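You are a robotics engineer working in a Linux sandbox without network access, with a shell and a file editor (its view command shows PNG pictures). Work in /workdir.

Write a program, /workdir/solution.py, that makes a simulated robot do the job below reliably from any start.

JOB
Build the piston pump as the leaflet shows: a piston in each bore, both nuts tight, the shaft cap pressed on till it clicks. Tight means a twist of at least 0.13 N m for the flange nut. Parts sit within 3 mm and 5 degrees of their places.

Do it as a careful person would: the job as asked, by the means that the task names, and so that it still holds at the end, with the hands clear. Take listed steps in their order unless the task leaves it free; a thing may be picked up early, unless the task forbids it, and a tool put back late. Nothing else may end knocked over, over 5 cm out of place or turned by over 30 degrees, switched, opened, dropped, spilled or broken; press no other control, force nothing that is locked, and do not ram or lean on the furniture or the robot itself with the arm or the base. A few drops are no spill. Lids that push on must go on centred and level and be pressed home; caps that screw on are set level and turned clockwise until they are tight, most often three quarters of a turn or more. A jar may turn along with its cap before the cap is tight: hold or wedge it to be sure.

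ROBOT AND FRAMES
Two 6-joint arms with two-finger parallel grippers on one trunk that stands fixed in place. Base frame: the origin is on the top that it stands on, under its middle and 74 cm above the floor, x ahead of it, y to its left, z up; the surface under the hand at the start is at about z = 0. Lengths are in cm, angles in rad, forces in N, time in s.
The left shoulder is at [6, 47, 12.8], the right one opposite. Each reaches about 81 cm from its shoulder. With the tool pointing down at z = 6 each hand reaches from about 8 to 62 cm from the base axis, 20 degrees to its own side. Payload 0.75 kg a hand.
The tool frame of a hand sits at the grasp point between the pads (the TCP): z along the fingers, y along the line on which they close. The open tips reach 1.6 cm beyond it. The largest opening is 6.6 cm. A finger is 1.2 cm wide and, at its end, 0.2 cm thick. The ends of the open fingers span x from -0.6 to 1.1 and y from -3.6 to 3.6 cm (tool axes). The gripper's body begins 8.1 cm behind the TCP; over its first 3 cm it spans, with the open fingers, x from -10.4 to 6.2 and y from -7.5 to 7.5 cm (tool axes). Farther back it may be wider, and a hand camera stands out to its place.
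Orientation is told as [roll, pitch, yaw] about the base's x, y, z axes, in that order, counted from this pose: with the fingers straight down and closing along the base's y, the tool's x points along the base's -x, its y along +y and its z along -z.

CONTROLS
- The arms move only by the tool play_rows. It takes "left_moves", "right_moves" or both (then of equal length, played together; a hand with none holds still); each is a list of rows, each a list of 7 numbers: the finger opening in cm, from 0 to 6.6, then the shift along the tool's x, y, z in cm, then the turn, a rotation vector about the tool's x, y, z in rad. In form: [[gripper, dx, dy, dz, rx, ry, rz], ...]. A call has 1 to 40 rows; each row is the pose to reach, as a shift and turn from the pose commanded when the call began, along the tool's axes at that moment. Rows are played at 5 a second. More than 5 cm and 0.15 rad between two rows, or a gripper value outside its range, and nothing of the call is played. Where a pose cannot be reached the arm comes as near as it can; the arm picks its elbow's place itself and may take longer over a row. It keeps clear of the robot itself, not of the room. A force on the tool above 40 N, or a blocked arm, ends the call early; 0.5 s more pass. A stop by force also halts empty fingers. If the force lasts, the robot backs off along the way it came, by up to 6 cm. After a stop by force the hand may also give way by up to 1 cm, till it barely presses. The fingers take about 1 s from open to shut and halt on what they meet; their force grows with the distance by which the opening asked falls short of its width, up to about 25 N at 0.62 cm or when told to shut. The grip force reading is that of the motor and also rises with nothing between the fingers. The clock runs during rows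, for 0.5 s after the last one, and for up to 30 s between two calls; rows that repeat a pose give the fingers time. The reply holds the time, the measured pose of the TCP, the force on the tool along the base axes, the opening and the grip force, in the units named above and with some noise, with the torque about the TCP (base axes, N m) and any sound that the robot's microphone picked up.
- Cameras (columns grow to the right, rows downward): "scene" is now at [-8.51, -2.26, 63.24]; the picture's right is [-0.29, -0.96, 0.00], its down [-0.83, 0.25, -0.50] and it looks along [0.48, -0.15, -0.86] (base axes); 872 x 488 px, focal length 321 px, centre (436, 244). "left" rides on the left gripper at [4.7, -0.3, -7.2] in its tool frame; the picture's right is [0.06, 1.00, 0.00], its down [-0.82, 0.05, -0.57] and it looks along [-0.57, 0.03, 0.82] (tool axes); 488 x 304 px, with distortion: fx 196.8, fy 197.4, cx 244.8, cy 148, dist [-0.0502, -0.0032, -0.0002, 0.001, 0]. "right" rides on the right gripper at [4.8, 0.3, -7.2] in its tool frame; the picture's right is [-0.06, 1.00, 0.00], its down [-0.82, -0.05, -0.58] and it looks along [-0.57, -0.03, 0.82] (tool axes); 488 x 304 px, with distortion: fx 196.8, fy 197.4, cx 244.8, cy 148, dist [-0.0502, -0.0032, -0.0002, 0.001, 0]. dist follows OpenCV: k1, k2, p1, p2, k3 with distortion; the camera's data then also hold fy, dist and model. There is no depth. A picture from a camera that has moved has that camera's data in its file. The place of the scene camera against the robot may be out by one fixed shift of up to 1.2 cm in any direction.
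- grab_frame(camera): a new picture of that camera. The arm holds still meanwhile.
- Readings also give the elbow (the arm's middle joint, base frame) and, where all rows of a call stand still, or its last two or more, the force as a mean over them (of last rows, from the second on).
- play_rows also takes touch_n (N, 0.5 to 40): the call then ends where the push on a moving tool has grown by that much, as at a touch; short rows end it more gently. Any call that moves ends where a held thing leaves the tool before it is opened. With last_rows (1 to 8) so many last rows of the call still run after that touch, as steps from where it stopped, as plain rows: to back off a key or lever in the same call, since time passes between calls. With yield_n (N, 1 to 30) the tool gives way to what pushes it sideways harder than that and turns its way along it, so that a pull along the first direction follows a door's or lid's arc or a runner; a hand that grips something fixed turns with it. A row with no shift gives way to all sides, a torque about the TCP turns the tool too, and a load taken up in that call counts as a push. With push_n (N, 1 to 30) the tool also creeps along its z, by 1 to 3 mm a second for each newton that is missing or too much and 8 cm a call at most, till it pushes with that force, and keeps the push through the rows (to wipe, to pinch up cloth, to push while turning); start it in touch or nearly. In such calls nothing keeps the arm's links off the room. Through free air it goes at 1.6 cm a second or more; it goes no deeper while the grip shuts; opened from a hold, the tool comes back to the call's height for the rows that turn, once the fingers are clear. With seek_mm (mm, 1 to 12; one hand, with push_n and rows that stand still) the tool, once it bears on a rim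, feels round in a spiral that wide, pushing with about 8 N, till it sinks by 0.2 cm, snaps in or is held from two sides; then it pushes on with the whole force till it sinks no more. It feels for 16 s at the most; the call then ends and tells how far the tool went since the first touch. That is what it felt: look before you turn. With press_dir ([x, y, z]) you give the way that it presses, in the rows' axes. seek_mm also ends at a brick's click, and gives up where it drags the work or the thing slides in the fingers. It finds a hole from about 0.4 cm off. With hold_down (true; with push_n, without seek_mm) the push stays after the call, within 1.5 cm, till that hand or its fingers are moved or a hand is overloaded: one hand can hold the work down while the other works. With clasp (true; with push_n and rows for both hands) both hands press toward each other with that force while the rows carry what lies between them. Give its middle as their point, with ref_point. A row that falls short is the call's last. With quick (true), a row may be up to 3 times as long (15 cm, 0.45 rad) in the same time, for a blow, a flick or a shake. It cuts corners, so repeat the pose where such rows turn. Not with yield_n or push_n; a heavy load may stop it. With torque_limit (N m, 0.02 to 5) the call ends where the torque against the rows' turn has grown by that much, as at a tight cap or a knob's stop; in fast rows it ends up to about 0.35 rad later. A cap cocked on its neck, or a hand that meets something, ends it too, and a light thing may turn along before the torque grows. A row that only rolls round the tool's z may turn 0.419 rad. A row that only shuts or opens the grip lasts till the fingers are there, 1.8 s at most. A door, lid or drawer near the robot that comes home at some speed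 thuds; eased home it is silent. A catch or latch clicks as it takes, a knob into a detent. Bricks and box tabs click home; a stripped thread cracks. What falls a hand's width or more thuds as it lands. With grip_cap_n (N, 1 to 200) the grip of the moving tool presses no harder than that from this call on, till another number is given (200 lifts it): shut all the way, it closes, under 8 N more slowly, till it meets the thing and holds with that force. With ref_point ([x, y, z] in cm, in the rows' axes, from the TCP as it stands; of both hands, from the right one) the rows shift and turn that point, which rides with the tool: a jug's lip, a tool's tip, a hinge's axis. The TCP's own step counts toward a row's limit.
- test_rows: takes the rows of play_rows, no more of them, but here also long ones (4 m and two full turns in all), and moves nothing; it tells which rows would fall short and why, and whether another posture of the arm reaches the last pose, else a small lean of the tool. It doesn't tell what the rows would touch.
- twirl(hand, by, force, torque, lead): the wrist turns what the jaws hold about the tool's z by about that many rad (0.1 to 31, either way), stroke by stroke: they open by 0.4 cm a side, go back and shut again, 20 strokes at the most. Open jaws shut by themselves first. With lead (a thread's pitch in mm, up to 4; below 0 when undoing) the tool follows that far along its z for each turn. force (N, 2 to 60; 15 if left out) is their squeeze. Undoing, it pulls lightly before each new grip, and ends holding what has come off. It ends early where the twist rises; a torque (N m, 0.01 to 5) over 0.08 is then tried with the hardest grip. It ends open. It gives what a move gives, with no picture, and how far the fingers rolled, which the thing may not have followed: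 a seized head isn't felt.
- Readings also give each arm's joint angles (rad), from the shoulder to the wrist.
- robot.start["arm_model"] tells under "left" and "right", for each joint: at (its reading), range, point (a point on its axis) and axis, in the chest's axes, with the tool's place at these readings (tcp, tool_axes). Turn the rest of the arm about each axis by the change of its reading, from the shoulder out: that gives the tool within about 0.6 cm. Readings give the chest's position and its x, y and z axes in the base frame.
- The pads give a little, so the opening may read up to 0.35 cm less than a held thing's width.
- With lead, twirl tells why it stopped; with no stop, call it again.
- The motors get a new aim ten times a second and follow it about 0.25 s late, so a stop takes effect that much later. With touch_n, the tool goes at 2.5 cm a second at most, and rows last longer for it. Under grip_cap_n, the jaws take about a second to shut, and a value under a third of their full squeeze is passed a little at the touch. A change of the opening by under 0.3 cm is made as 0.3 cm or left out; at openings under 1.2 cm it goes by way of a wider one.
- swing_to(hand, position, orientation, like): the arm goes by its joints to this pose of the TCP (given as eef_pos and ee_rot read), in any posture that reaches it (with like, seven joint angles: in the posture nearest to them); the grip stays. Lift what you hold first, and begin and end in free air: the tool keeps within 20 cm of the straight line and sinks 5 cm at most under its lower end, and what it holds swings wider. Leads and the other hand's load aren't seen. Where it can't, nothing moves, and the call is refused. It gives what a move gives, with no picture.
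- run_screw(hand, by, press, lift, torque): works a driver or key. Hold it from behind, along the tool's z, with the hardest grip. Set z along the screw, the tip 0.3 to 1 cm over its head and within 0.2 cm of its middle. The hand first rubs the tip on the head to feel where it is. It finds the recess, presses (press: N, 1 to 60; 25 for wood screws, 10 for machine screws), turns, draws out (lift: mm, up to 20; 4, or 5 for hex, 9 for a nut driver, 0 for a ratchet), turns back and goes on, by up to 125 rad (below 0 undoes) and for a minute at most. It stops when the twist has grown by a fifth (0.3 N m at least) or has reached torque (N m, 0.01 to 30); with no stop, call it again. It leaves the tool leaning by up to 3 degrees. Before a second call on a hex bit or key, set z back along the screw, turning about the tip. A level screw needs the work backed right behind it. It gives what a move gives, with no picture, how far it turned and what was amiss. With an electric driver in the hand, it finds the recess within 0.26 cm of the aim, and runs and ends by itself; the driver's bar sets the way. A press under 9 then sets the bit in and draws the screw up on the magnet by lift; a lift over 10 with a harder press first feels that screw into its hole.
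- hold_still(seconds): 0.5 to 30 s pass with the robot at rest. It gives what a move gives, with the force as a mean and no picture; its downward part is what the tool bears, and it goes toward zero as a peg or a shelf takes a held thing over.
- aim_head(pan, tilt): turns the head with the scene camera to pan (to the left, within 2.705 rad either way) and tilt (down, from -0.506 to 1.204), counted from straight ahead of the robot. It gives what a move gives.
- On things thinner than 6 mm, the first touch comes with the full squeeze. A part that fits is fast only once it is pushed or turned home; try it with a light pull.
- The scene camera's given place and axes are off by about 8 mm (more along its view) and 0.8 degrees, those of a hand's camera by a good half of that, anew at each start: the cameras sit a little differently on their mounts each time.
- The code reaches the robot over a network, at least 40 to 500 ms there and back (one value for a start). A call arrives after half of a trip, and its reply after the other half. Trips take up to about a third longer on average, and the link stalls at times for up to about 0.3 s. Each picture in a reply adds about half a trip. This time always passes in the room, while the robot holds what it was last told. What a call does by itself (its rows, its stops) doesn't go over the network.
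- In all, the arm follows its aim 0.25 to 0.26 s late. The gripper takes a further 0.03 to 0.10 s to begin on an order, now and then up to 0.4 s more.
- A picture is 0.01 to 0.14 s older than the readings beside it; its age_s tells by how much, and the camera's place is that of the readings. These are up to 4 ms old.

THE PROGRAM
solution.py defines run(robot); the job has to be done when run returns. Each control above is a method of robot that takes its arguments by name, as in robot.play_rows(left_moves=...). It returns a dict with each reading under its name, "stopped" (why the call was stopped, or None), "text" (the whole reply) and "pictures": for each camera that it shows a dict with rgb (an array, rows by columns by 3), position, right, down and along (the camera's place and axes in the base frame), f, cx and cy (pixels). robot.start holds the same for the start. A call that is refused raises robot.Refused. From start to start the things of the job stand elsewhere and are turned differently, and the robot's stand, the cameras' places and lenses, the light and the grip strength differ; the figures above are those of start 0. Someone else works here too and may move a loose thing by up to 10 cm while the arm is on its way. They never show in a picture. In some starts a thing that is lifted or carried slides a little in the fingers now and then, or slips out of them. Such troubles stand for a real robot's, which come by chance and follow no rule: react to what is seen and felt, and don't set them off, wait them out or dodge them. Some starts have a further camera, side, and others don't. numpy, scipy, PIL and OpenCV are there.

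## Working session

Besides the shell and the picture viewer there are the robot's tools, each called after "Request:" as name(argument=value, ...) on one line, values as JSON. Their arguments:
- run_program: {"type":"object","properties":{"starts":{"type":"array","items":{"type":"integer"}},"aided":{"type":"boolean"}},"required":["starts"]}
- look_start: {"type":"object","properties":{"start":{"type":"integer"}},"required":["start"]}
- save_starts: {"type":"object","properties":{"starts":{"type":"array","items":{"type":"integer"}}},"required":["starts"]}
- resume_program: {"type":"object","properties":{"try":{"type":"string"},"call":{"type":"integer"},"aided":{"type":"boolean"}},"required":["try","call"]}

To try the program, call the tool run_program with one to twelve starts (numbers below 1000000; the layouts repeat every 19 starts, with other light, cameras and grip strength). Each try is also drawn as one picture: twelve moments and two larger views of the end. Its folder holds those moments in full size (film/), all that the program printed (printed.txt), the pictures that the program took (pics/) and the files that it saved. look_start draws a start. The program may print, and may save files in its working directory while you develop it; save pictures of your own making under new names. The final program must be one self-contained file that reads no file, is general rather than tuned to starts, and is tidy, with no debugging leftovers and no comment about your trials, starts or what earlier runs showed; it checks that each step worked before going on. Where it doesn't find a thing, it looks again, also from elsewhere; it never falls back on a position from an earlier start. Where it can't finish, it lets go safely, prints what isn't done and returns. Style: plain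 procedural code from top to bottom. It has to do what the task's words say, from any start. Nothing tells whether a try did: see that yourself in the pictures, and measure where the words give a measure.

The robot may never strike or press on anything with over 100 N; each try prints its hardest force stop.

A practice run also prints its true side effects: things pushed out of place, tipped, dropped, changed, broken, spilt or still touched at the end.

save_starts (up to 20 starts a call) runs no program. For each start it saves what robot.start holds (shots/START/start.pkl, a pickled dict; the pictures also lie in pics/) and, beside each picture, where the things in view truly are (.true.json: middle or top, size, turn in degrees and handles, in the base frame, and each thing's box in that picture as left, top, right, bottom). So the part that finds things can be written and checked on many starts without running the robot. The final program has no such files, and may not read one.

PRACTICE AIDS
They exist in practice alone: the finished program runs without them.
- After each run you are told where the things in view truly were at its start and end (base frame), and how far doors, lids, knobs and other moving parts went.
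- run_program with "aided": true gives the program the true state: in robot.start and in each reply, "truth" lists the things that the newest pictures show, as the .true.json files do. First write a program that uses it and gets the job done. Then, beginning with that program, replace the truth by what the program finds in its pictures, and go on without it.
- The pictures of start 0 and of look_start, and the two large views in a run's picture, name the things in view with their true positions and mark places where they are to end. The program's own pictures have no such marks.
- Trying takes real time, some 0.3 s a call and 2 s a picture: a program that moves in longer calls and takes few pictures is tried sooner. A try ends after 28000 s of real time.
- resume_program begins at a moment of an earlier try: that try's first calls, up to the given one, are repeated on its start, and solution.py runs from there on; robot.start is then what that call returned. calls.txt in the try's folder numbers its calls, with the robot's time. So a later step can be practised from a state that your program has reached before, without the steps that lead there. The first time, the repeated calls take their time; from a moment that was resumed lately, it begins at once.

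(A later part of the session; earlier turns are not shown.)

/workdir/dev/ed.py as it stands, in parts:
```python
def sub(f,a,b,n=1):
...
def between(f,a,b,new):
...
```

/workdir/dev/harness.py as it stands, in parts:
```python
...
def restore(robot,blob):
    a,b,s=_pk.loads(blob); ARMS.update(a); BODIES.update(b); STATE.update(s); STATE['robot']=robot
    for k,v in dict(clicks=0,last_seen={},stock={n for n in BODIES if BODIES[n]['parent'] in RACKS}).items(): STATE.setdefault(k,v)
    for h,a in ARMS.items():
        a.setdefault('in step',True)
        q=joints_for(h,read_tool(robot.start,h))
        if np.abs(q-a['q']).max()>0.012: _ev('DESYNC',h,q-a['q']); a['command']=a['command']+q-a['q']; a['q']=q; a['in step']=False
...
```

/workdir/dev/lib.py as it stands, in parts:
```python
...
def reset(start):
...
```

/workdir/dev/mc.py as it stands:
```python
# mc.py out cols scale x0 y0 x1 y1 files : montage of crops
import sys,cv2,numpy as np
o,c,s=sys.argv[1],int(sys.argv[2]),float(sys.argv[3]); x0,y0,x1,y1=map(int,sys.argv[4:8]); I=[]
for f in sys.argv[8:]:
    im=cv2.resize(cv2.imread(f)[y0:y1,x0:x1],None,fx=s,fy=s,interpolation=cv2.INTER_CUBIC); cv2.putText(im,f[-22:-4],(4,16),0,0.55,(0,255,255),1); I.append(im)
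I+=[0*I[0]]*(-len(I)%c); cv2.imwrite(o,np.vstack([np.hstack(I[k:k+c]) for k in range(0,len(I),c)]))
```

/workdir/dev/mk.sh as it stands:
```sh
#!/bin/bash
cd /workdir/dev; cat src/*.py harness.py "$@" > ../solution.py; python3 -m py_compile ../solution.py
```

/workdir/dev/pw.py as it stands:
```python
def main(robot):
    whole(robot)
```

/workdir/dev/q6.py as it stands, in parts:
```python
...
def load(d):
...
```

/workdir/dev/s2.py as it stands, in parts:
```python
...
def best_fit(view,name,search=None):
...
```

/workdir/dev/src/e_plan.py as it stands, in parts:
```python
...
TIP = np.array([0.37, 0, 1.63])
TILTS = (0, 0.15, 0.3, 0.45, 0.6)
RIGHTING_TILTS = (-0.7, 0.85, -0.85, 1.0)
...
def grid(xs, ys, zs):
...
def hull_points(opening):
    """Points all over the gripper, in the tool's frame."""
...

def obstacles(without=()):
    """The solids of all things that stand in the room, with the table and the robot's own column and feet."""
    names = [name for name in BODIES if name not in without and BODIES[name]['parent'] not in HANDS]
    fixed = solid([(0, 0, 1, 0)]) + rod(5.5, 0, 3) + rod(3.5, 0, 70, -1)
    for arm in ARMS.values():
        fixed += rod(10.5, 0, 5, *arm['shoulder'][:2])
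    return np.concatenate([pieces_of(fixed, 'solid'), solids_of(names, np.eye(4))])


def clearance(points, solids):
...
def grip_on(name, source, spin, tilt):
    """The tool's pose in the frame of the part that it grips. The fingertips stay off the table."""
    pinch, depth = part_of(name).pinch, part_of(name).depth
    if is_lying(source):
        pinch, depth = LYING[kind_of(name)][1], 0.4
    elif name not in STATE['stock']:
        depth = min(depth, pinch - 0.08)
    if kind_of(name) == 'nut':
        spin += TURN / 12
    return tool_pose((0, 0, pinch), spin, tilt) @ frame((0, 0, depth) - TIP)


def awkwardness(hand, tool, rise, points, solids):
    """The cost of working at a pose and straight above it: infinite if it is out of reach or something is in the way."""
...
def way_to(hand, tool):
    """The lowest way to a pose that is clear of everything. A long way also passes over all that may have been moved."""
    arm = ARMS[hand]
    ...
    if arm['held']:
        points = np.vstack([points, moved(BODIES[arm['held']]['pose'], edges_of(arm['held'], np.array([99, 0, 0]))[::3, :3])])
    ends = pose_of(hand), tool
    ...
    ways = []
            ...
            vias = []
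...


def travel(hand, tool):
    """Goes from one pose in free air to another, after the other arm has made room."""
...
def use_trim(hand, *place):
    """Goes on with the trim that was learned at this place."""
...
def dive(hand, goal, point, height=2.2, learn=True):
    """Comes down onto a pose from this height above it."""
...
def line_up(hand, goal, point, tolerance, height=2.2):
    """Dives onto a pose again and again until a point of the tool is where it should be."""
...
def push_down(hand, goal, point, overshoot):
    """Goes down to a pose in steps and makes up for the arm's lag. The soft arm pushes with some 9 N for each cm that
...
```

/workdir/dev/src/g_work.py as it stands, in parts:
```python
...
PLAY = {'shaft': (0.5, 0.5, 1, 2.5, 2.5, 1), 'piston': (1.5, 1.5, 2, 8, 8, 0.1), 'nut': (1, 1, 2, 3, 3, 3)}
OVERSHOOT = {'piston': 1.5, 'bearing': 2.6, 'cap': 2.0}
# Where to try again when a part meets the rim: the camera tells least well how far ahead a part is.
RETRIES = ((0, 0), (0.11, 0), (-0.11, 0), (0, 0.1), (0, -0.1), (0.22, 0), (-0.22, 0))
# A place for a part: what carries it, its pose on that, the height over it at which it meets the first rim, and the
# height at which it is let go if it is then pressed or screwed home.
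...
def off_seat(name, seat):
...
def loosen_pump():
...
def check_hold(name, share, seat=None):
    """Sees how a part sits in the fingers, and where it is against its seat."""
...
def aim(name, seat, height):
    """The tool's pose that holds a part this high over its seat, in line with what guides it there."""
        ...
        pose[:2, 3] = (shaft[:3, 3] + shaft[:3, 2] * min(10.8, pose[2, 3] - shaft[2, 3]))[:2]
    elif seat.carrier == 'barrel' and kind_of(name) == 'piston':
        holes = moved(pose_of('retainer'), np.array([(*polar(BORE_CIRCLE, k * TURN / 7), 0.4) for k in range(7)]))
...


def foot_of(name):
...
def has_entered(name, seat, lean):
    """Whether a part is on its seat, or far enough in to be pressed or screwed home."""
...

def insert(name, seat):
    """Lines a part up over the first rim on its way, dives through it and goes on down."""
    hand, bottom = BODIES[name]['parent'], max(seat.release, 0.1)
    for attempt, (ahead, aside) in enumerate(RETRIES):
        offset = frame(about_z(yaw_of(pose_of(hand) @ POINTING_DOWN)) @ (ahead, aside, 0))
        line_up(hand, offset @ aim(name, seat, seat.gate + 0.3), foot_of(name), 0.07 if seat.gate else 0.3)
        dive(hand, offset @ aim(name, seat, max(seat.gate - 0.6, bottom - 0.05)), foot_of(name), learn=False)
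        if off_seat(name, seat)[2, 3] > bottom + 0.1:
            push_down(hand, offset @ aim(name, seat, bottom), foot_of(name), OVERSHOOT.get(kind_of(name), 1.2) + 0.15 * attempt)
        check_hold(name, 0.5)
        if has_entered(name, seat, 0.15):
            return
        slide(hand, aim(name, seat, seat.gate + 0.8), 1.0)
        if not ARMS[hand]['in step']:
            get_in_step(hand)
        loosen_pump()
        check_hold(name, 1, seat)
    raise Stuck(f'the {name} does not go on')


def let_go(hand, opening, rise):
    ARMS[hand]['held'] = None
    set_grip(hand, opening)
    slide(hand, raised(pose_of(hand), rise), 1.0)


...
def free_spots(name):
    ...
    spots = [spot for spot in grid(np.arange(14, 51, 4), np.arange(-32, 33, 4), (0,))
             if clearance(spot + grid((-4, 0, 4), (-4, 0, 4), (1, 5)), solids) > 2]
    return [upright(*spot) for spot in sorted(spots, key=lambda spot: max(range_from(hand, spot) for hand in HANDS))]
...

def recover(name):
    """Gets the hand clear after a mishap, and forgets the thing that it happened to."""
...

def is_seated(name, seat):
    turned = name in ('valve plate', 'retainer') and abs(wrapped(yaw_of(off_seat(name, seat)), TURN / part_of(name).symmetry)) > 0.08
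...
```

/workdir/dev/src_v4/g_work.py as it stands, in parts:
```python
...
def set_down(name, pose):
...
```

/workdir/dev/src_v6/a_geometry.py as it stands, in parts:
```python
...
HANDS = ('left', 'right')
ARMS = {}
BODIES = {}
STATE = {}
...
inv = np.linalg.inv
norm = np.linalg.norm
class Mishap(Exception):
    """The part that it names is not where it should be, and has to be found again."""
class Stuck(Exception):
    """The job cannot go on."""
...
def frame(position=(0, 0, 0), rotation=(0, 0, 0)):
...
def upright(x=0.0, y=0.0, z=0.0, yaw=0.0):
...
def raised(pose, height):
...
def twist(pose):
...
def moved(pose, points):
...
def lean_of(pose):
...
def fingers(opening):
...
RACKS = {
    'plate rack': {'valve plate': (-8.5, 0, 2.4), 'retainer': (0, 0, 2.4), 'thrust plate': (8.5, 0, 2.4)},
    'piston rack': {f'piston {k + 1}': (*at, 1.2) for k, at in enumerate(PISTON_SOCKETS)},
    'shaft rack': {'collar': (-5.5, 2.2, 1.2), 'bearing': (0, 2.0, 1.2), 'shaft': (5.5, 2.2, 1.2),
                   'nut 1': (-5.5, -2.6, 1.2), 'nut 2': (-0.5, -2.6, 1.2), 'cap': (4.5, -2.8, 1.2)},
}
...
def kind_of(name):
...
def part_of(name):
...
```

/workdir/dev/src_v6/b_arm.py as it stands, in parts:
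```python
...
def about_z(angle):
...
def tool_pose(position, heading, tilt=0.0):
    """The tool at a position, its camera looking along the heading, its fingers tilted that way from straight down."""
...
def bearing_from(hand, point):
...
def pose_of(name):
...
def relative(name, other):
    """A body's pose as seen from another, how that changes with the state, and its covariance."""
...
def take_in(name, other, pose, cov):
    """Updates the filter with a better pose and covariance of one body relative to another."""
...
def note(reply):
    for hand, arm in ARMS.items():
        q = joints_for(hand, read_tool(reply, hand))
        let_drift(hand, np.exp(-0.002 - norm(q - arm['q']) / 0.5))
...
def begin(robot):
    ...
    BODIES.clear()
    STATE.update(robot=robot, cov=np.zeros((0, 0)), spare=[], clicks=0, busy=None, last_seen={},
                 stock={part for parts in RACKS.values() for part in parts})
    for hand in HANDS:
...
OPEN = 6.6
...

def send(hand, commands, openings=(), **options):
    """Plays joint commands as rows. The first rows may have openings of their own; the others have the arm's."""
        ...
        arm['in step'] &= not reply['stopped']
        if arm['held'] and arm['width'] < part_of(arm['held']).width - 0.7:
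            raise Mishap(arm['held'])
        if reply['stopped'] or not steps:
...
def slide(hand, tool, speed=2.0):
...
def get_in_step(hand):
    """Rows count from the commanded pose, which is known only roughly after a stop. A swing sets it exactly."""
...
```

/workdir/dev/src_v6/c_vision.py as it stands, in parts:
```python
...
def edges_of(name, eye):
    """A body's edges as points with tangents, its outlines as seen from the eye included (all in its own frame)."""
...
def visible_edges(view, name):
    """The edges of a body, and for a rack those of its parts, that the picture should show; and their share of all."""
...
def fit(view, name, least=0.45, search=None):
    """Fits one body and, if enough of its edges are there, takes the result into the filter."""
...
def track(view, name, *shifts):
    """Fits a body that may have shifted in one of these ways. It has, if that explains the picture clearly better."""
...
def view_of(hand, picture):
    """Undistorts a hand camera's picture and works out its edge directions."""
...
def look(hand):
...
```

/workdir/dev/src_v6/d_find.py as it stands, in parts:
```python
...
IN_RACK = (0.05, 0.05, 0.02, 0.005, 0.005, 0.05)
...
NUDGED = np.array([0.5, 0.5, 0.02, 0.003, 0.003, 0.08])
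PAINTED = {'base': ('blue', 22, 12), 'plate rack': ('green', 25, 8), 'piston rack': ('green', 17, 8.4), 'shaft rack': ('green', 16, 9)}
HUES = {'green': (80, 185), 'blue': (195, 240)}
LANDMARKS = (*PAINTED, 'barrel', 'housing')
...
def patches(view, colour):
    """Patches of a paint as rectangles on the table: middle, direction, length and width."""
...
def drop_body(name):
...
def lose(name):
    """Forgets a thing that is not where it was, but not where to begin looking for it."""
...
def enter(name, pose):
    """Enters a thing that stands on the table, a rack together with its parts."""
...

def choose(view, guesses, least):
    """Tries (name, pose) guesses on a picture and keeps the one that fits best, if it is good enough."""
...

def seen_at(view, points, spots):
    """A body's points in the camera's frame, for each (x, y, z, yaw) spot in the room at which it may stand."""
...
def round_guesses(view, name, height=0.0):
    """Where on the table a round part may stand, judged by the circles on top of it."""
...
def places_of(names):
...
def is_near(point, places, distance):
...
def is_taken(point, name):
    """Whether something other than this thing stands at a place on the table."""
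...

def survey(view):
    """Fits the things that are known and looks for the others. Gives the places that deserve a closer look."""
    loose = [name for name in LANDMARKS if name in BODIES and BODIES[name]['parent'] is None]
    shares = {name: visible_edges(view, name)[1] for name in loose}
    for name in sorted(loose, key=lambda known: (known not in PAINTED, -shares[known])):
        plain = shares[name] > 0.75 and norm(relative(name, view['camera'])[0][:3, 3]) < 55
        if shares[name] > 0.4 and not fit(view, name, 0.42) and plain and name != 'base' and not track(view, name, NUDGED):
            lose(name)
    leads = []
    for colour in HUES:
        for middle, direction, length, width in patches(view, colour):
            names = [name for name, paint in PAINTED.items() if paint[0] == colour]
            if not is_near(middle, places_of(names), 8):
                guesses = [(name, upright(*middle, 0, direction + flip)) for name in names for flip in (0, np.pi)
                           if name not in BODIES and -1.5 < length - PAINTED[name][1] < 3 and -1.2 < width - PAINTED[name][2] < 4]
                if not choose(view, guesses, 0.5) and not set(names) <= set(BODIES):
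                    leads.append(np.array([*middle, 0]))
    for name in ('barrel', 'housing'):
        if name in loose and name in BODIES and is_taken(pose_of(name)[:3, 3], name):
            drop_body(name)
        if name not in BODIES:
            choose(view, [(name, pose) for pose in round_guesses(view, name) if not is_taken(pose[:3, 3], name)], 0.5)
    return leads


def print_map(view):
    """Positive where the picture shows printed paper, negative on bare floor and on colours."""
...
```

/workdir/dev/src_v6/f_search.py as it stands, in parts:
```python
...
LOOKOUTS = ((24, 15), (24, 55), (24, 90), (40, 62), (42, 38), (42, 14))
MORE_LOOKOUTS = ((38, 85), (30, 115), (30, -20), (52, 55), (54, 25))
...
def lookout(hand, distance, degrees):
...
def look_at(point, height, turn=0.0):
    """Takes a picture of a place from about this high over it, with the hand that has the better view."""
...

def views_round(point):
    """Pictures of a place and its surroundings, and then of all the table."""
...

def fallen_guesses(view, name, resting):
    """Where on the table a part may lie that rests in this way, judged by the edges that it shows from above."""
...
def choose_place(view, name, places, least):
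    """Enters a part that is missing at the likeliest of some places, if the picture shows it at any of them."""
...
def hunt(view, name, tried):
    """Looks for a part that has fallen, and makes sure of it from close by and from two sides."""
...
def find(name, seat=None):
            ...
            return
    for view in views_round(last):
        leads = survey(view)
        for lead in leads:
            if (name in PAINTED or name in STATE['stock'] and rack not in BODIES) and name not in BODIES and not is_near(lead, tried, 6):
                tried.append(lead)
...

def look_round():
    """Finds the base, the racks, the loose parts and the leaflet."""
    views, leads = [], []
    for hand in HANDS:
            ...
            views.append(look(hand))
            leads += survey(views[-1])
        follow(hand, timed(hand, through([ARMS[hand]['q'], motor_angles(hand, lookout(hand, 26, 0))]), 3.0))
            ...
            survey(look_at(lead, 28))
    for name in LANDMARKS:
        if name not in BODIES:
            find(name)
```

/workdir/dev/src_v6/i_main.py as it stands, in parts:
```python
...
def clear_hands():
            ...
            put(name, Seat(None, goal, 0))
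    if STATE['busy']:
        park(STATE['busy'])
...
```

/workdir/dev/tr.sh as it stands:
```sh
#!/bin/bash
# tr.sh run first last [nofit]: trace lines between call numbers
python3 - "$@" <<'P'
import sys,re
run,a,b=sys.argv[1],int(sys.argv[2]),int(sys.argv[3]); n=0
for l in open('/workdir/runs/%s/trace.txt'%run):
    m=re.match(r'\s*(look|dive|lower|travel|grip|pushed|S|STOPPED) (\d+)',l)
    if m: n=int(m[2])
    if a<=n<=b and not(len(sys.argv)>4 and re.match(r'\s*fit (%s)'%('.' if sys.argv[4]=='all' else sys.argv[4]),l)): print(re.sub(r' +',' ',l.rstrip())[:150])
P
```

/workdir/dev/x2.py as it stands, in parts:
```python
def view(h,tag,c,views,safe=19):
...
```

View /tmp/a.png

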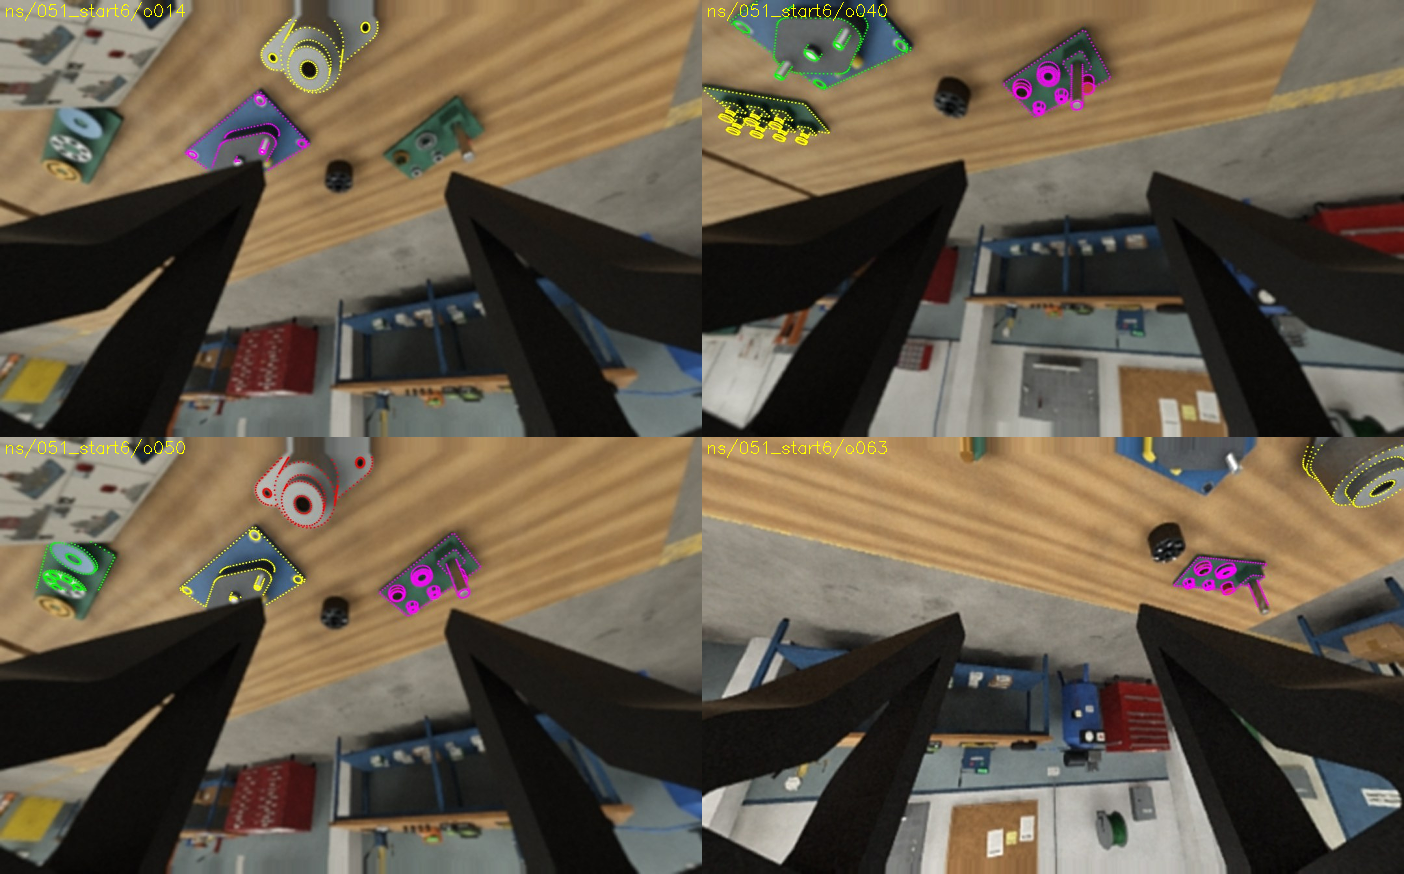

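```bash
cd /workdir/dev; cat > /tmp/e.py <<'E'
from ed import *
sub('b_arm.py' if 'last_seen={}' in open('src/b_arm.py').read() else 'a_geometry.py',"last_seen={},","last_seen={}, leads=[],")
sub('e_plan.py','TILTS = (0, 0.15, 0.3, 0.45, 0.6)','TILTS = (0, 0.15, 0.3, 0.45, 0.6, 0.75, 0.9)')
sub('e_plan.py',"elif name not in STATE['stock']:","elif source[2, 3] < 1 or not BODIES[name]['parent']:")
between('d_find.py','def choose(view','def seen_at','''def choose(view, guesses):
    """Tries (name, pose) guesses on a picture and keeps the best, if it is good and clearly the best at its place.
    Guesses that are nearly good enough become leads for a closer look."""
    results = []
    for name, pose in guesses:
        enter(name, pose)
        found = best_fit(view, name, (0.6, 0.6, 0.6, 0.03, 0.03, 0.05))
        drop_body(name)
        if found['merit'] > 0.38 and found['share'] > 0.6:
            results.append((found['merit'], name, pose, found))
    results.sort(key=lambda result: -result[0])
    for merit, name, pose, found in results[:1]:
        rivals = [other[0] for other in results[1:] if name in RACKS]
        if merit > max([0.42, *rivals]) + 0.08:
            enter(name, pose)
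            take_in(name, view['camera'], found['pose'], found['cov'])
    STATE['leads'] += [(merit, name, pose[:3, 3]) for merit, name, pose, _ in results if name not in BODIES]


''')
between('d_find.py','def survey(view','def print_map','''def survey(view):
    """Fits the things that are known and looks for the others."""
    loose = [name for name in LANDMARKS if name in BODIES and BODIES[name]['parent'] is None]
    shares = {name: visible_edges(view, name)[1] for name in loose}
    for name in sorted(loose, key=lambda known: (known not in PAINTED, -shares[known])):
        plain = shares[name] > 0.75 and norm(relative(name, view['camera'])[0][:3, 3]) < 55
        if shares[name] > 0.4 and not fit(view, name, 0.42) and plain and name != 'base' and not track(view, name, NUDGED):
            lose(name)
    for colour in HUES:
        for middle, direction, length, width in patches(view, colour):
            names = [name for name, paint in PAINTED.items() if paint[0] == colour]
            missing = [name for name in names if name not in BODIES and not is_near(middle, places_of(names), 8)]
            choose(view, [(name, upright(*middle, 0, direction + flip)) for name in missing for flip in (0, np.pi)
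                          if -1.5 < length - PAINTED[name][1] < 3 and -1.2 < width - PAINTED[name][2] < 4])
            STATE['leads'] += [(0.3, name, np.array([*middle, 0])) for name in missing]
    for name in ('barrel', 'housing'):
        if name in loose and name in BODIES and is_taken(pose_of(name)[:3, 3], name):
            drop_body(name)
        if name not in BODIES and name in STATE['stock']:
            choose(view, [(name, pose) for pose in round_guesses(view, name) if not is_taken(pose[:3, 3], name)])


''')
sub('b_arm.py' if 'last_seen={}' in open('src/b_arm.py').read() else 'a_geometry.py',"stock={part for parts in RACKS.values() for part in parts})","stock={'barrel', 'housing', *(part for parts in RACKS.values() for part in parts)})")
between('f_search.py','def views_round','def fallen_guesses','''def views_of_leads(names, tried):
    """Closer pictures of the places where something like these things was seen, while the things are missing."""
    while True:
        leads = [(merit, *point) for merit, name, point in STATE['leads']
                 if name in names and name not in BODIES and not is_near(point, tried, 5) and not is_taken(point, name)]
        if not leads or len(tried) > 11:
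            return
        tried.append(np.array(max(leads)[1:]))
        yield look_at(tried[-1], 24)


def views_round(point, names):
    """Pictures of a place and its surroundings, and then of all the table."""
    tried = []
    for offset in ((0, 0), (9, 0), (-9, 0), (0, 12), (0, -12)) if point is not None else ():
        yield look_at(point * (1, 1, 0) + (*offset, 0), 24)
    for hand in sorted(HANDS, key=lambda hand: hand != STATE['busy']):
        for place in MORE_LOOKOUTS + LOOKOUTS:
            yield from views_of_leads(names, tried)
            travel(hand, lookout(hand, *place))
            yield look(hand)


''')
between('f_search.py','    for view in views_round(last):','def look_round','''    for view in views_round(last, (name, rack)):
        survey(view)
        if name in BODIES:
            return
        if rack in BODIES and choose_place(view, name, [(place_body, rack, frame(RACKS[rack][name]), IN_RACK)], 0.55):
            return
        if (rack in BODIES or name not in (*STATE['stock'], *PAINTED)) and hunt(view, name, tried):
            STATE['stock'].discard(name)
            return
    raise Stuck(f'the {name} was not found')


''')
sub('f_search.py','views, leads = [], []','views = []')
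sub('f_search.py','leads += survey(views[-1])','survey(views[-1])')
between('f_search.py','    for lead in leads:\n        if not set(PAINTED)','    for name in LANDMARKS:\n        if name not in BODIES','')
between('g_work.py','OVERSHOOT =','# A place for a part','''# How far a part is pushed past what stops it. A harder push would turn the thin plates in the fingers.
OVERSHOOT = {'valve plate': 0.7, 'retainer': 0.7, 'thrust plate': 0.7, 'piston': 1.5, 'bearing': 2.6, 'cap': 2.0}
# Where to aim, try after try, ahead and aside of a seat. The arm gives way forward under load, so it pays to aim short.
RETRIES = ((-0.035, 0), (-0.13, 0), (0.07, 0), (-0.04, 0.1), (-0.04, -0.1), (-0.22, 0), (0.17, 0))
''')
sub('g_work.py','''    elif seat.carrier == 'barrel' and kind_of(name) == 'piston':''','''    elif seat.carrier == 'barrel' and name == 'retainer':
        pose[:2, 3] = pose_of('collar')[:2, 3]
    elif seat.carrier == 'barrel' and kind_of(name) == 'piston':''')
between('g_work.py','def insert(','def let_go','''def insert(name, seat):
    """Lines a part up over the first rim on its way, dives through it and goes on down."""
    hand, bottom, gripped = BODIES[name]['parent'], max(seat.release, 0.1), BODIES[name]['pose']
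    for attempt, (ahead, aside) in enumerate(RETRIES):
        offset = frame(about_z(bearing_from(hand, pose_of(name)[:3, 3])) @ (ahead, aside, 0))
        line_up(hand, offset @ aim(name, seat, seat.gate + 0.3), foot_of(name), 0.07 if seat.gate else 0.3)
        dive(hand, offset @ aim(name, seat, max(seat.gate - 0.6, bottom - 0.05)), foot_of(name), learn=False)
        if off_seat(name, seat)[2, 3] > bottom + 0.1:
            overshoot = OVERSHOOT.get(kind_of(name), 1.2) * (1 + 0.08 * attempt)
            push_down(hand, offset @ aim(name, seat, bottom), foot_of(name), overshoot)
        check_hold(name, 0.5)
        if has_entered(name, seat, 0.15):
            return
        slide(hand, raised(pose_of(hand), seat.gate + 1.2 - off_seat(name, seat)[2, 3]), 1.0)
        if not ARMS[hand]['in step']:
            get_in_step(hand)
        loosen_pump()
        if not check_hold(name, 1, seat) or lean_of(inv(gripped) @ BODIES[name]['pose']) > 0.3:
            break
    raise Mishap(name)


''')
sub('g_work.py','''if clearance(spot + grid((-4, 0, 4), (-4, 0, 4), (1, 5)), solids) > 2]''','''if norm(spot) > 20 and clearance(spot + grid((-4, 0, 4), (-4, 0, 4), (1, 5)), solids) > 2]''')
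between('g_work.py','def recover(','def is_seated','''def set_down(hand):
    """Sets what a hand holds on the table, as upright as the arm can hold it."""
    name, here = ARMS[hand]['held'], pose_of(hand)[:3, 3]
    solids, points = obstacles([name]), hull_points(ARMS[hand]['width'] + 1)
    tools = [tool_pose(spot[:3, 3], bearing_from(hand, spot[:3, 3]), tilt)
             for spot in free_spots(name) for tilt in (*TILTS, -0.3, -0.6, -0.8)]
    tools = [raised(tool, 0.1 - moved(tool, np.vstack([points, held_points(hand)]))[:, 2].min()) for tool in tools]
    tool = min(tools, key=lambda tool: awkwardness(hand, tool, 3, points, solids) + 0.03 * norm(tool[:3, 3] - here)
               + 6 * lean_of(tool @ BODIES[name]['pose']))
    travel(hand, raised(tool, 4))
    use_trim(hand, 'set down')
    push_down(hand, tool, TIP, 0.7)


def recover(name):
    """Gets the hand clear after a mishap, and forgets the thing that it happened to."""
    hand = STATE['busy']
    if ARMS[hand]['held'] and not has_let_slip(hand):
        try:
            set_down(hand)
        except Mishap:
            pass
    lose(name)
    let_go(hand, max(ARMS[hand]['opening'], min(OPEN, ARMS[hand]['width'] + 1.2)), 4.0)
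    loosen_pump()


''')
f='b_arm.py'
sub(f,'''        if arm['held'] and arm['width'] < part_of(arm['held']).width - 0.7:
''','''        if has_let_slip(hand):
''')
sub(f,'def send(hand','''def has_let_slip(hand):
    arm = ARMS[hand]
    return arm['held'] and arm['width'] < part_of(arm['held']).width - 0.7


def send(hand''')
sub('e_plan.py','''np.vstack([points, moved(BODIES[arm['held']]['pose'], edges_of(arm['held'], np.array([99, 0, 0]))[::3, :3])])''','np.vstack([points, held_points(hand)])')
sub('e_plan.py','def obstacles(','''def held_points(hand):
    name = ARMS[hand]['held']
    return moved(BODIES[name]['pose'], edges_of(name, np.array([99, 0, 0]))[::3, :3])


def obstacles(''')
between('i_main.py','    for hand, arm in ARMS.items():\n        if arm[\'held\']:','    if STATE[\'busy\']:','''    for arm in ARMS.values():
        if arm['held']:
            recover(arm['held'])
''')
E
PYTHONPATH=. python3 /tmp/e.py; sed -i "s/dict(clicks=0,last_seen={},/dict(clicks=0,leads=[],last_seen={},/" harness.py; python3 und.py | tail -20; cat s2.py
```

```text
unused ['fit_pistons', 'run']
long [781, 1066, 1350, 1541, 1673, 1687]
from lib import *
run=sys.argv[1]
L=pickle.load(open('/workdir/runs/%s/log.pkl'%run,'rb')); reset(L[0][2]); k=0; ims=[]
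_bf=best_fit
def best_fit(view,name,search=None):
    f=_bf(view,name,search)
    if f['merit']>0.4: print('   ',name,pose_of(name)[:2,3].round(1),'%.2f/%.2f'%(f['merit'],f['share']),end=';')
    return f
for m,kw,r in L[1:32]:
    if isinstance(r,str): continue
    if m=='grab_frame':
        v=view_of(kw['camera'],r['pictures'][kw['camera']]); print('\nview',k,end=''); survey(v); k+=1
        ims.append(label(overlay(v,[n for n in LANDMARKS if n in BODIES],S=1),str(k-1)))
        if k==12: break
    else: note(r)
sheet(ims,3,'/tmp/a.png')
```

```bash
cd /workdir/dev; cat > s4.py <<'P'
from lib import *
for run in sys.argv[1:]:
    L=pickle.load(open('/workdir/runs/%s/log.pkl'%run,'rb')); reset(L[0][2]); k=0
    for m,kw,r in L[1:32]:
        if isinstance(r,str): continue
        if m=='grab_frame':
            survey(view_of(kw['camera'],r['pictures'][kw['camera']])); k+=1
            if k==12: break
        else: note(r)
    print(run,[(n[:5],*np.round(twist(pose_of(n))[[0,1,5]],1).tolist()) for n in LANDMARKS if n in BODIES and n in RACKS],
      [(n,[(round(float(m),2),*p[:2].round().tolist()) for m,q,p in sorted(STATE['leads'],key=lambda l:-l[0]) if q==n][:2]) for n in LANDMARKS if n not in BODIES])
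P
(python3 s4.py 051_start23 051_start6 051_start29 051_start11 051_start18 > /tmp/1 & python3 s4.py 051_start12 051_start13 051_start14 051_start15 051_start16 > /tmp/2; wait); cat /tmp/1 /tmp/2; ./mk.sh pw.py
```

```text
051_start23 [('plate', 3.3, -22.3, 1.3), ('pisto', 20.3, -28.4, 1.7), ('shaft', 22.7, 23.3, 1.5)] []
051_start6 [('plate', 27.7, -36.4, 1.7), ('pisto', 52.0, -38.2, 1.0), ('shaft', 64.9, 19.5, 1.8)] [('barrel', [(0.49, 62.0, 1.0), (0.45, 62.0, 1.0)])]
051_start29 [('pisto', 17.4, 18.7, -2.0)] [('plate rack', [(0.47, 45.0, 24.0), (0.43, 45.0, 24.0)]), ('shaft rack', [(0.4, 17.0, -27.0), (0.3, 48.0, 29.0)])]
051_start11 [('plate', 46.5, 14.1, -1.8), ('pisto', 28.1, 19.1, -0.9), ('shaft', 24.7, -31.7, -1.8)] []
051_start18 [('plate', 29.0, -26.1, 2.1)] [('piston rack', [(0.58, 39.0, -4.0), (0.56, 39.0, -4.0)]), ('shaft rack', [(0.3, 36.0, -3.0), (0.3, 29.0, -27.0)]), ('barrel', [(0.43, 27.0, 13.0), (0.41, 27.0, 13.0)])]
051_start12 [('plate', 47.7, 16.8, -1.5), ('pisto', 18.4, 19.8, -1.3)] [('shaft rack', [(0.3, 21.0, 18.0), (0.3, 47.0, 14.0)])]
051_start13 [('plate', 44.5, 9.7, -1.4), ('pisto', 27.7, 15.5, -1.8)] [('shaft rack', [(0.3, 27.0, 19.0), (0.3, 44.0, 10.0)])]
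051_start14 [('plate', 43.0, 16.4, -1.1), ('pisto', 13.1, 18.1, -2.1)] [('shaft rack', [(0.3, 40.0, 21.0), (0.3, 43.0, 16.0)])]
051_start15 [('plate', 40.4, 20.3, -1.7), ('pisto', 15.4, 12.9, -2.2)] [('shaft rack', [(0.3, 42.0, 26.0), (0.3, 17.0, 11.0)])]
051_start16 [('shaft', 24.8, -29.3, -1.4)] [('plate rack', [(0.65, 46.0, 22.0), (0.59, 46.0, 22.0)]), ('piston rack', [(0.57, 16.0, 9.0), (0.56, 16.0, 9.0)])]
```

Request:
run_program(starts=[6,13,16,29])

```text
start 6: the program ran to its end; ended at 197 s after 116 calls; force stops 0; side effects: none; picture: runs/052_start6/film.png
truly, at the start (base frame, cm): valve plate middle [29.0, -44.7, 2.7], turned 96.0 degrees; cylinder barrel middle [61.4, 1.3, 2.5], turned 121.0 degrees; guide collar middle [64.0, 13.9, 1.9], turned 104.0 degrees; retainer plate middle [28.1, -36.2, 2.6], turned 96.0 degrees; piston middle [50.8, -43.9, 3.6], turned 57.0 degrees; piston middle [53.0, -40.6, 3.6], turned 57.0 degrees; piston middle [55.1, -37.2, 3.6], turned 57.0 degrees; piston middle [57.3, -33.8, 3.6], turned 57.0 degrees; piston middle [48.5, -40.1, 3.6], turned 57.0 degrees; piston middle [50.7, -36.7, 3.6], turned 57.0 degrees; piston middle [52.8, -33.4, 3.6], turned 57.0 degrees; drive shaft middle [61.4, 24.6, 6.6], turned 104.0 degrees; thrust plate middle [27.2, -27.8, 2.7], turned 96.0 degrees; shaft bearing middle [62.9, 19.3, 1.8], turned 104.0 degrees; pump housing middle [40.6, 12.7, 4.9], turned 72.0 degrees; flange nut middle [68.7, 15.1, 1.9], turned 104.0 degrees
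truly, at the end (base frame, cm): valve plate middle [46.5, -10.0, 4.3], turned 89.0 degrees; cylinder barrel middle [61.4, 1.3, 2.5], turned 121.0 degrees; guide collar middle [64.0, 13.9, 1.9], turned 104.0 degrees; retainer plate middle [28.1, -36.2, 2.6], turned 96.0 degrees; piston middle [50.8, -43.9, 3.6], turned 57.0 degrees; piston middle [53.0, -40.6, 3.6], turned 57.0 degrees; piston middle [55.1, -37.2, 3.6], turned 57.0 degrees; piston middle [57.3, -33.8, 3.6], turned 57.0 degrees; piston middle [48.5, -40.1, 3.6], turned 57.0 degrees; piston middle [50.7, -36.7, 3.6], turned 57.0 degrees; piston middle [52.8, -33.4, 3.6], turned 57.0 degrees; drive shaft middle [61.4, 24.6, 6.6], turned 104.0 degrees; thrust plate middle [27.2, -27.8, 2.7], turned 96.0 degrees; shaft bearing middle [62.9, 19.3, 1.8], turned 104.0 degrees; pump housing middle [40.6, 12.7, 4.9], turned 72.0 degrees; flange nut middle [68.7, 15.1, 1.9], turned 104.0 degrees
Stopped, because the barrel was not found. Not done: barrel, collar, retainer, piston in bore 1, piston in bore 6, piston in bore 2, piston in bore 5, piston in bore 7, piston in bore 3, shaft, thrust plate, bearing, housing, nuts, cap
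32 FOUND piston rack None [ 52.04 -37.94   0.    -0.     0.     1.  ]
55 MISHAP barrel ['carry', 'take', 'check_place'] [61.14  1.21 -0.  ]
115 FAIL barrel Stuck('the barrel was not found') [('install', 1682), ('find', 1375)]
116 END OK

start 13: the program ran to its end; ended at 1515 s after 797 calls; force stops 0; side effects: none; picture: runs/052_start13/film.png
truly, at the start (base frame, cm): valve plate middle [42.3, 18.6, 2.7], turned -78.0 degrees; cylinder barrel middle [15.8, -10.1, 2.5], turned -100.0 degrees; guide collar middle [15.9, -22.4, 1.9], turned -86.0 degrees; retainer plate middle [44.2, 10.3, 2.6], turned -78.0 degrees; piston middle [26.8, 22.2, 3.6], turned -104.0 degrees; piston middle [25.9, 18.3, 3.6], turned -104.0 degrees; piston middle [24.9, 14.4, 3.6], turned -104.0 degrees; piston middle [24.0, 10.5, 3.6], turned -104.0 degrees; piston middle [30.3, 19.3, 3.6], turned -104.0 degrees; piston middle [29.3, 15.4, 3.6], turned -104.0 degrees; piston middle [28.4, 11.5, 3.6], turned -104.0 degrees; drive shaft middle [16.6, -33.4, 6.6], turned -86.0 degrees; thrust plate middle [46.0, 2.0, 2.7], turned -78.0 degrees; shaft bearing middle [16.0, -27.9, 1.8], turned -86.0 degrees; pump housing middle [39.6, -19.1, 4.9], turned -78.0 degrees; piston holder middle [27.4, 15.9, 1.5], turned -104.0 degrees
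truly, at the end (base frame, cm): drive shaft middle [28.5, -5.0, 11.0], turned -76.0 degrees; pump housing middle [28.5, -5.1, 8.9], turned -90.0 degrees; flange nut middle [28.5, -11.8, 5.9], turned -71.0 degrees; flange nut middle [28.5, 1.8, 5.9], turned -97.0 degrees; shaft holder middle [14.0, -28.1, 2.0], turned -87.0 degrees
32 FOUND shaft rack None [ 12.63 -28.82   0.    -0.     0.    -1.52]
794 TEXT heard: snap
797 END OK

start 16: the program ran to its end; ended at 329 s after 167 calls; force stops 0; side effects: none; picture: runs/052_start16/film.png
truly, at the start (base frame, cm): valve plate middle [46.2, 30.4, 2.7], turned -89.0 degrees; cylinder barrel middle [12.6, -20.5, 2.5], turned -77.0 degrees; guide collar middle [26.2, -24.2, 1.9], turned -80.0 degrees; retainer plate middle [46.4, 21.9, 2.6], turned -89.0 degrees; piston middle [14.2, 14.9, 3.6], turned -89.0 degrees; piston middle [14.3, 10.9, 3.6], turned -89.0 degrees; piston middle [14.3, 6.9, 3.6], turned -89.0 degrees; piston middle [14.4, 2.9, 3.6], turned -89.0 degrees; piston middle [18.2, 13.0, 3.6], turned -89.0 degrees; piston middle [18.3, 9.0, 3.6], turned -89.0 degrees; piston middle [18.3, 5.0, 3.6], turned -89.0 degrees; drive shaft middle [28.2, -35.0, 6.6], turned -80.0 degrees; thrust plate middle [46.6, 13.4, 2.7], turned -89.0 degrees; shaft bearing middle [27.0, -29.6, 1.8], turned -80.0 degrees; pump housing middle [42.6, -32.0, 4.9], turned -107.0 degrees; flange nut middle [21.5, -25.0, 1.9], turned -80.0 degrees
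truly, at the end (base frame, cm): valve plate middle [28.5, -5.0, 4.3], turned -90.0 degrees; cylinder barrel middle [28.5, -5.0, 7.1], turned -90.0 degrees; guide collar middle [28.5, -5.1, 9.3], turned -59.0 degrees; retainer plate middle [44.5, 18.0, 2.4], turned -98.0 degrees; piston middle [14.2, 14.9, 3.6], turned -89.0 degrees; piston middle [14.3, 10.9, 3.6], turned -89.0 degrees; piston middle [14.3, 6.9, 3.6], turned -89.0 degrees; piston middle [14.4, 2.9, 3.6], turned -89.0 degrees; piston middle [18.2, 13.0, 3.6], turned -89.0 degrees; piston middle [18.3, 9.0, 3.6], turned -89.0 degrees; piston middle [18.3, 5.0, 3.6], turned -89.0 degrees; drive shaft middle [28.1, -35.0, 6.6], turned -80.0 degrees; thrust plate middle [46.6, 13.4, 2.7], turned -88.0 degrees; shaft bearing middle [27.0, -29.6, 1.8], turned -80.0 degrees; pump housing middle [42.6, -32.0, 4.9], turned -107.0 degrees; flange nut middle [21.5, -25.0, 1.9], turned -80.0 degrees
Stopped, because the retainer was not found. Not done: retainer, piston in bore 1, piston in bore 6, piston in bore 2, piston in bore 5, piston in bore 7, piston in bore 3, shaft, thrust plate, bearing, housing, nuts, cap
32 FOUND barrel None [ 12.48 -20.45  -0.    -0.     0.     0.44]
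108 STOPPED 108 stopped in row 7 (left hand): the held thing left the tool; the commanded pose is now the 
108 TEXT heard: thud
108 MISHAP retainer ['travel', 'follow', 'send'] [42.69 11.44 13.13]
166 FAIL retainer Stuck('the retainer was not found') [('install', 1682), ('find', 1375)]
167 END OK

start 29: the program ran to its end; ended at 843 s after 431 calls; force stops 0; side effects: none; picture: runs/052_start29/film.png
truly, at the start (base frame, cm): valve plate middle [46.4, 33.8, 2.7], turned -95.0 degrees; cylinder barrel middle [20.3, -10.8, 2.5], turned -121.0 degrees; guide collar middle [22.3, -22.0, 1.9], turned -109.0 degrees; retainer plate middle [45.7, 25.4, 2.6], turned -95.0 degrees; piston middle [18.3, 25.4, 3.6], turned -113.0 degrees; piston middle [16.7, 21.7, 3.6], turned -113.0 degrees; piston middle [15.2, 18.0, 3.6], turned -113.0 degrees; piston middle [13.6, 14.3, 3.6], turned -113.0 degrees; piston middle [21.2, 22.0, 3.6], turned -113.0 degrees; piston middle [19.6, 18.3, 3.6], turned -113.0 degrees; piston middle [18.1, 14.6, 3.6], turned -113.0 degrees; drive shaft middle [18.7, -32.4, 6.6], turned -109.0 degrees; thrust plate middle [44.9, 16.9, 2.7], turned -95.0 degrees; shaft bearing middle [20.4, -27.1, 1.8], turned -109.0 degrees; pump housing middle [44.5, -24.1, 4.9], turned -100.0 degrees; flange nut middle [17.8, -20.4, 1.9], turned -109.0 degrees
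truly, at the end (base frame, cm): valve plate middle [28.5, 5.0, 4.3], turned -90.0 degrees; cylinder barrel middle [28.5, 4.9, 7.1], turned -142.0 degrees; guide collar middle [28.5, 4.9, 9.3], turned -101.0 degrees; retainer plate middle [28.5, 5.0, 9.8], turned -142.0 degrees; piston middle [30.5, 5.4, 8.1], turned -118.0 degrees; piston middle [29.4, 6.8, 8.1], turned -106.0 degrees; piston middle [26.5, 5.4, 8.1], turned -99.0 degrees; piston middle [26.9, 3.7, 8.1], turned -109.0 degrees; piston middle [28.5, 2.8, 8.1], turned -106.0 degrees; piston middle [14.4, 6.0, 0.7], turned 104.0 degrees; drive shaft middle [18.8, -32.4, 6.6], turned -109.0 degrees; thrust plate middle [44.9, 16.9, 2.7], turned -95.0 degrees; shaft bearing middle [20.4, -27.1, 1.8], turned -109.0 degrees; pump housing middle [44.5, -24.1, 4.9], turned -100.0 degrees; flange nut middle [17.8, -20.4, 1.9], turned -109.0 degrees; flange nut middle [16.2, -25.1, 1.9], turned -109.0 degrees
Stopped, because the piston 7 was not found. Not done: piston in bore 7, piston in bore 3, shaft, thrust plate, bearing, housing, nuts, cap
32 FOUND plate rack None [44.83 24.59  0.    0.    0.   -1.67]
35 FOUND shaft rack None [ 17.27 -27.14   0.    -0.    -0.    -1.9 ]
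340 MISHAP piston 7 ['press_in', 'press', 'check_seats'] 
430 FAIL piston in bore 7 Stuck('the piston 7 was not found') [('fit_pistons', 1782), ('press_in', 1766), ('install', 1682), ('find', 1375)]
431 END OK
```

```bash
cd /workdir/dev; ./tr.sh 052_start29 305 346 'ev|left fingers|right fingers|base|barrel|retainer' | grep -a -A75 "TAKE piston 7" | grep -av "lower\|slide" | cut -c1-110 | head -52; ./tr.sh 052_start6 50 60 'ev|left fingers|right fingers' | cut -c1-100 | head -24
```

```text
TAKE piston 7 left tilt 0.00 [17.05 13.97 1.2 ]
 travel 318 left [17.17 13.62 14.13] miss [ 0.02 0.22 -0.12] t 577.7
 look 319 left
 fit piston rack 0.76/0.65 [ 0. -0.03 -0.01 0. 0. 0. ]
 fit piston rack 0.77/0.65 [-0. -0.03 -0.01 0. 0. 0. ]
 fit piston 7 0.62/0.68 [ 0.05 0.04 -0.05 0. -0. -0. ]
 fit piston 7 0.63/0.68 [ 0.06 0.05 -0.06 0. -0.01 -0. ]
 dive 320 [-0.3 0.2 0. ] rot [-3. 3. 0.] n 3 trim [-0. 0. 4. -1. -5. 1.]
 look 321 left
 fit piston rack 0.68/0.63 [-0. 0.03 -0. 0. 0. 0. ]
 fit piston rack 0.69/0.63 [-0. 0.03 0. 0. 0. 0. ]
 fit piston 7 0.61/0.72 [-0. 0. -0.05 -0. 0. -0. ]
 fit piston 7 0.63/0.72 [-0. 0.01 -0.07 -0.01 0. -0. ]
 dive 322 [-0.5 -0.2 0.4] rot [-2. 2. -3.] n 4 trim [ 0. 1. 4. -2. -6. 3.]
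 grip 323 0 -> width 1.2 force 26.6
 look 325 left
 fit piston 7 0.52/0.83 [ 0.09 0.06 -0.04 0.01 -0.02 -0. ]
 fit piston 7 0.52/0.83 [ 0.1 0.06 -0.07 0.01 -0.02 -0. ]
 fit piston 7 0.51/0.83 [ 0.1 0.07 -0.09 0.01 -0.02 -0.01]
 hold True [-0.16 -0.04 -4.86 0. -0.03 -0.75]
PUT piston 7 barrel [ 1.31 -1.64 1.1 -0. -0. -3.14]
 travel 326 left [28.82 2.65 17.83] miss [ 0.01 -0.13 -0.09] t 592.0
 look 327 left
 fit piston 7 0.55/0.82 [ 0.03 0.03 -0.02 0.01 -0. 0. ]
 fit piston 7 0.54/0.82 [ 0.03 0.03 -0.04 0.01 -0. 0. ]
 fit piston 7 0.55/0.82 [ 0.04 0.04 -0.04 0.01 -0.01 0. ]
 hold True [-0.12 -0.03 -4.88 0. -0.03 -0.75]
 dive 328 [ 0.1 0.5 -0.3] rot [-0. -0. -3.] n 3 trim [-1. 5. -3. -0. 3. 2.]
 look 329 left
 fit piston 7 0.45/0.82 [ 0.01 0.01 -0.01 0. -0. -0. ]
 fit piston 7 0.48/0.82 [ 0.04 0. -0.03 -0. -0. -0. ]
 fit piston 7 0.51/0.82 [-0.08 -0.2 -0.12 -0.07 0.03 -0. ]
 hold True [-0.11 -0.04 -4.89 0. -0.03 -0.75]
 dive 330 [-0.5 0.1 -0.4] rot [ 0. -1. 1.] n 4 trim [-1. 5. -4. 0. 4. 2.]
 dive 331 [2.6 0.3 4.3] rot [11. 3. -0.] n 4 trim [-1. 5. -4. 0. 4. 2.]
 pushed 335 left 1.94 [ 2.7 0.2 19.4]
 look 336 left
 fit piston 7 0.20/0.55 [ 0.19 0.15 0.03 0.03 -0.03 -0. ]
 fit piston 7 0.37/0.55 [-0.05 -0.16 0.43 -0.04 0.02 -0. ]
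 fit piston 7 0.42/0.55 [ 0.87 0.63 0.47 0.14 -0.19 0.01]
 hold False [-0.11 -0.04 -4.89 0. -0.03 -0.75]
 grip 337 3.0 -> width 3.02 force 0.0
 rests piston 7 [-0. -0. 3.59 -0. 0. 0. ]
PRESS ['piston 7']
 travel 339 left [29.01 2.47 19.11] miss [ 0.04 -0.16 0.01] t 615.4
 look 340 left
 fit LOSE piston 7
 fit piston 7 0.44/0.56 [-0.13 0.06 0.48 -0.02 -0.02 -0.01]
 fit piston 7 0.46/0.56 [-0.13 0.1 -0.23 -0.03 -0.02 -0.01]
 fit piston 7 0.38/0.66 [-0.13 0.07 -0.99 -0.04 -0.02 -0.01]
 fit piston 7 0.30/0.73 [ 0.05 0.29 -0.16 -0.05 -0.03 0.23]
 fit piston 7 0.40/0.77 [ 0.06 0.32 -0.27 -0.11 -0.03 0.22]
 grip 50 6.6 -> width 6.55 force 0.1
 slide 51 [46.25 -9.67 8.89]
 look 52 right
 fit base 0.67/0.75 [ 0.01 0.02 0.06 0. 0. -0. ]
 fit valve plate 0.86/0.91 [-0.02 -0.01 0.02 -0.01 -0. 0. ]
 fit valve plate 0.87/0.91 [-0.01 -0.02 -0. -0.02 -0. 0. ]
 fit base 0.67/0.75 [ 0. 0. 0. 0. 0. -0.]
 rests valve plate [-0.02 -0.01 0.02 -0.01 -0. 0. ]
== checkpoint s0 call 52 t 78.4 cpu 13
STEP 1 barrel
TAKE barrel left tilt 0.90 [61.14 1.21 -0. ]
 travel 53 right [ 32. -47. 36.] miss [-0.01 0.04 -0.09] t 83.8
 travel 54 left [60.86 1.4 13.8 ] miss [ 0.2 -0. 0.47] t 89.3
 look 55 left
!! MISHAP barrel ['carry', 'take', 'check_place'] [61.14 1.21 -0. ]
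== checkpoint mishap55 call 55 t 89.3 cpu 13
 fit LOSE barrel
 grip 56 6.6 -> width 6.61 force 0.1
 slide 57 [60.51 1.37 16.81]
 LOOK AT [61.14 1.21 0. ] 24 0
 travel 58 left [47.3 12.71 24. ] miss [ 0.07 -0.01 0.04] t 94.4
 look 59 left
 fit shaft rack 0.59/0.99 [ 0.09 0.08 0.02 0. 0. -0. ]
 fit base 0.64/0.73 [-0.04 0.05 0.15 0. 0. -0. ]
```

```bash
cd /workdir/dev; python3 mc.py /tmp/a.png 2 1.3 300 40 800 400 ../runs/052_start29/o325.jpg ../runs/052_start29/o329.jpg ../runs/052_start29/o336.jpg ../runs/052_start29/o340.jpg;  ./tr.sh 052_start29 331 336 all | cut -c1-90; ./tr.sh 052_start29 340 349 'ev|left fingers|right fingers|base|barrel|retainer' | grep -av "0\.[0-3][0-9]/" | cut -c1-100 | head -20; grep -a -E "^PUT piston|hold" ../runs/052_start29/trace.txt | grep -a -B1 "PUT piston" | grep -a hold
```

```text
 dive 331 [2.6 0.3 4.3] rot [11. 3. -0.] n 4 trim [-1. 5. -4. 0. 4. 2.]
 lower 332 [28.53 2.28 14.39] lag [ 2.8 -4.5 4.9] [-0.6, -2.2, 9.6]
 lower 333 [28.68 2.69 14.42] lag [ 2. -4. 11.2] [1.9, -8.8, 7.9]
 lower 334 [28.87 2.63 14.32] lag [ 3.5 -2.6 14. ] [-2.0, 0.2, 15.8]
 lower 335 [28.88 2.63 14.31] lag [ 3.5 -2.5 14.8] [0.2, -6.4, 21.5]
 pushed 335 left 1.94 [ 2.7 0.2 19.4]
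 look 336 left
 hold False [-0.11 -0.04 -4.89 0. -0.03 -0.75]
 look 340 left
 fit LOSE piston 7
 fit piston 7 0.44/0.56 [-0.13 0.06 0.48 -0.02 -0.02 -0.01]
 fit piston 7 0.46/0.56 [-0.13 0.1 -0.23 -0.03 -0.02 -0.01]
 fit piston 7 0.40/0.77 [ 0.06 0.32 -0.27 -0.11 -0.03 0.22]
 onseat piston 7 False
!! MISHAP piston 7 ['press_in', 'press', 'check_seats']
== checkpoint mishap340 call 340 t 615.4 cpu 43
 fit LOSE piston 7
 grip 341 1.45 -> width 1.43 force 0.0
 slide 342 [28.99 2.63 23.33]
 LOOK AT [29.05 2.97 10.38] 8.3 0
 travel 343 left [27.66 5.63 18.68] miss [-0.19 -0.12 -0.11] t 621.4
 look 344 left
 fit piston 7 0.42/0.43 [-0.14 0.08 -0.05 -0.02 -0.02 -0.02]
 onseat piston 7 False
 LOOK AT [29.05 2.97 10.38] 8.3 0.8
 travel 345 left [26.18 3.82 18.68] miss [ 0.18 -0.1 -0.14] t 625.1
 look 346 left
 fit piston 7 0.45/0.47 [ 0.1 0.24 -0.23 -0.03 0. 0.05]
  hold True [-0.26  0.   -5.12 -0.    0.01 -0.9 ]
  hold True [-0.21 -0.   -4.88  0.   -0.02 -0.6 ]
  hold True [-0.2   0.02 -4.86  0.01 -0.01 -0.75]
  hold True [-0.21  0.01 -5.05  0.01 -0.02 -0.75]
  hold True [-0.36 -0.07 -4.79 -0.01 -0.01 -0.9 ]
  hold True [-0.16 -0.04 -4.86  0.   -0.03 -0.75]
```

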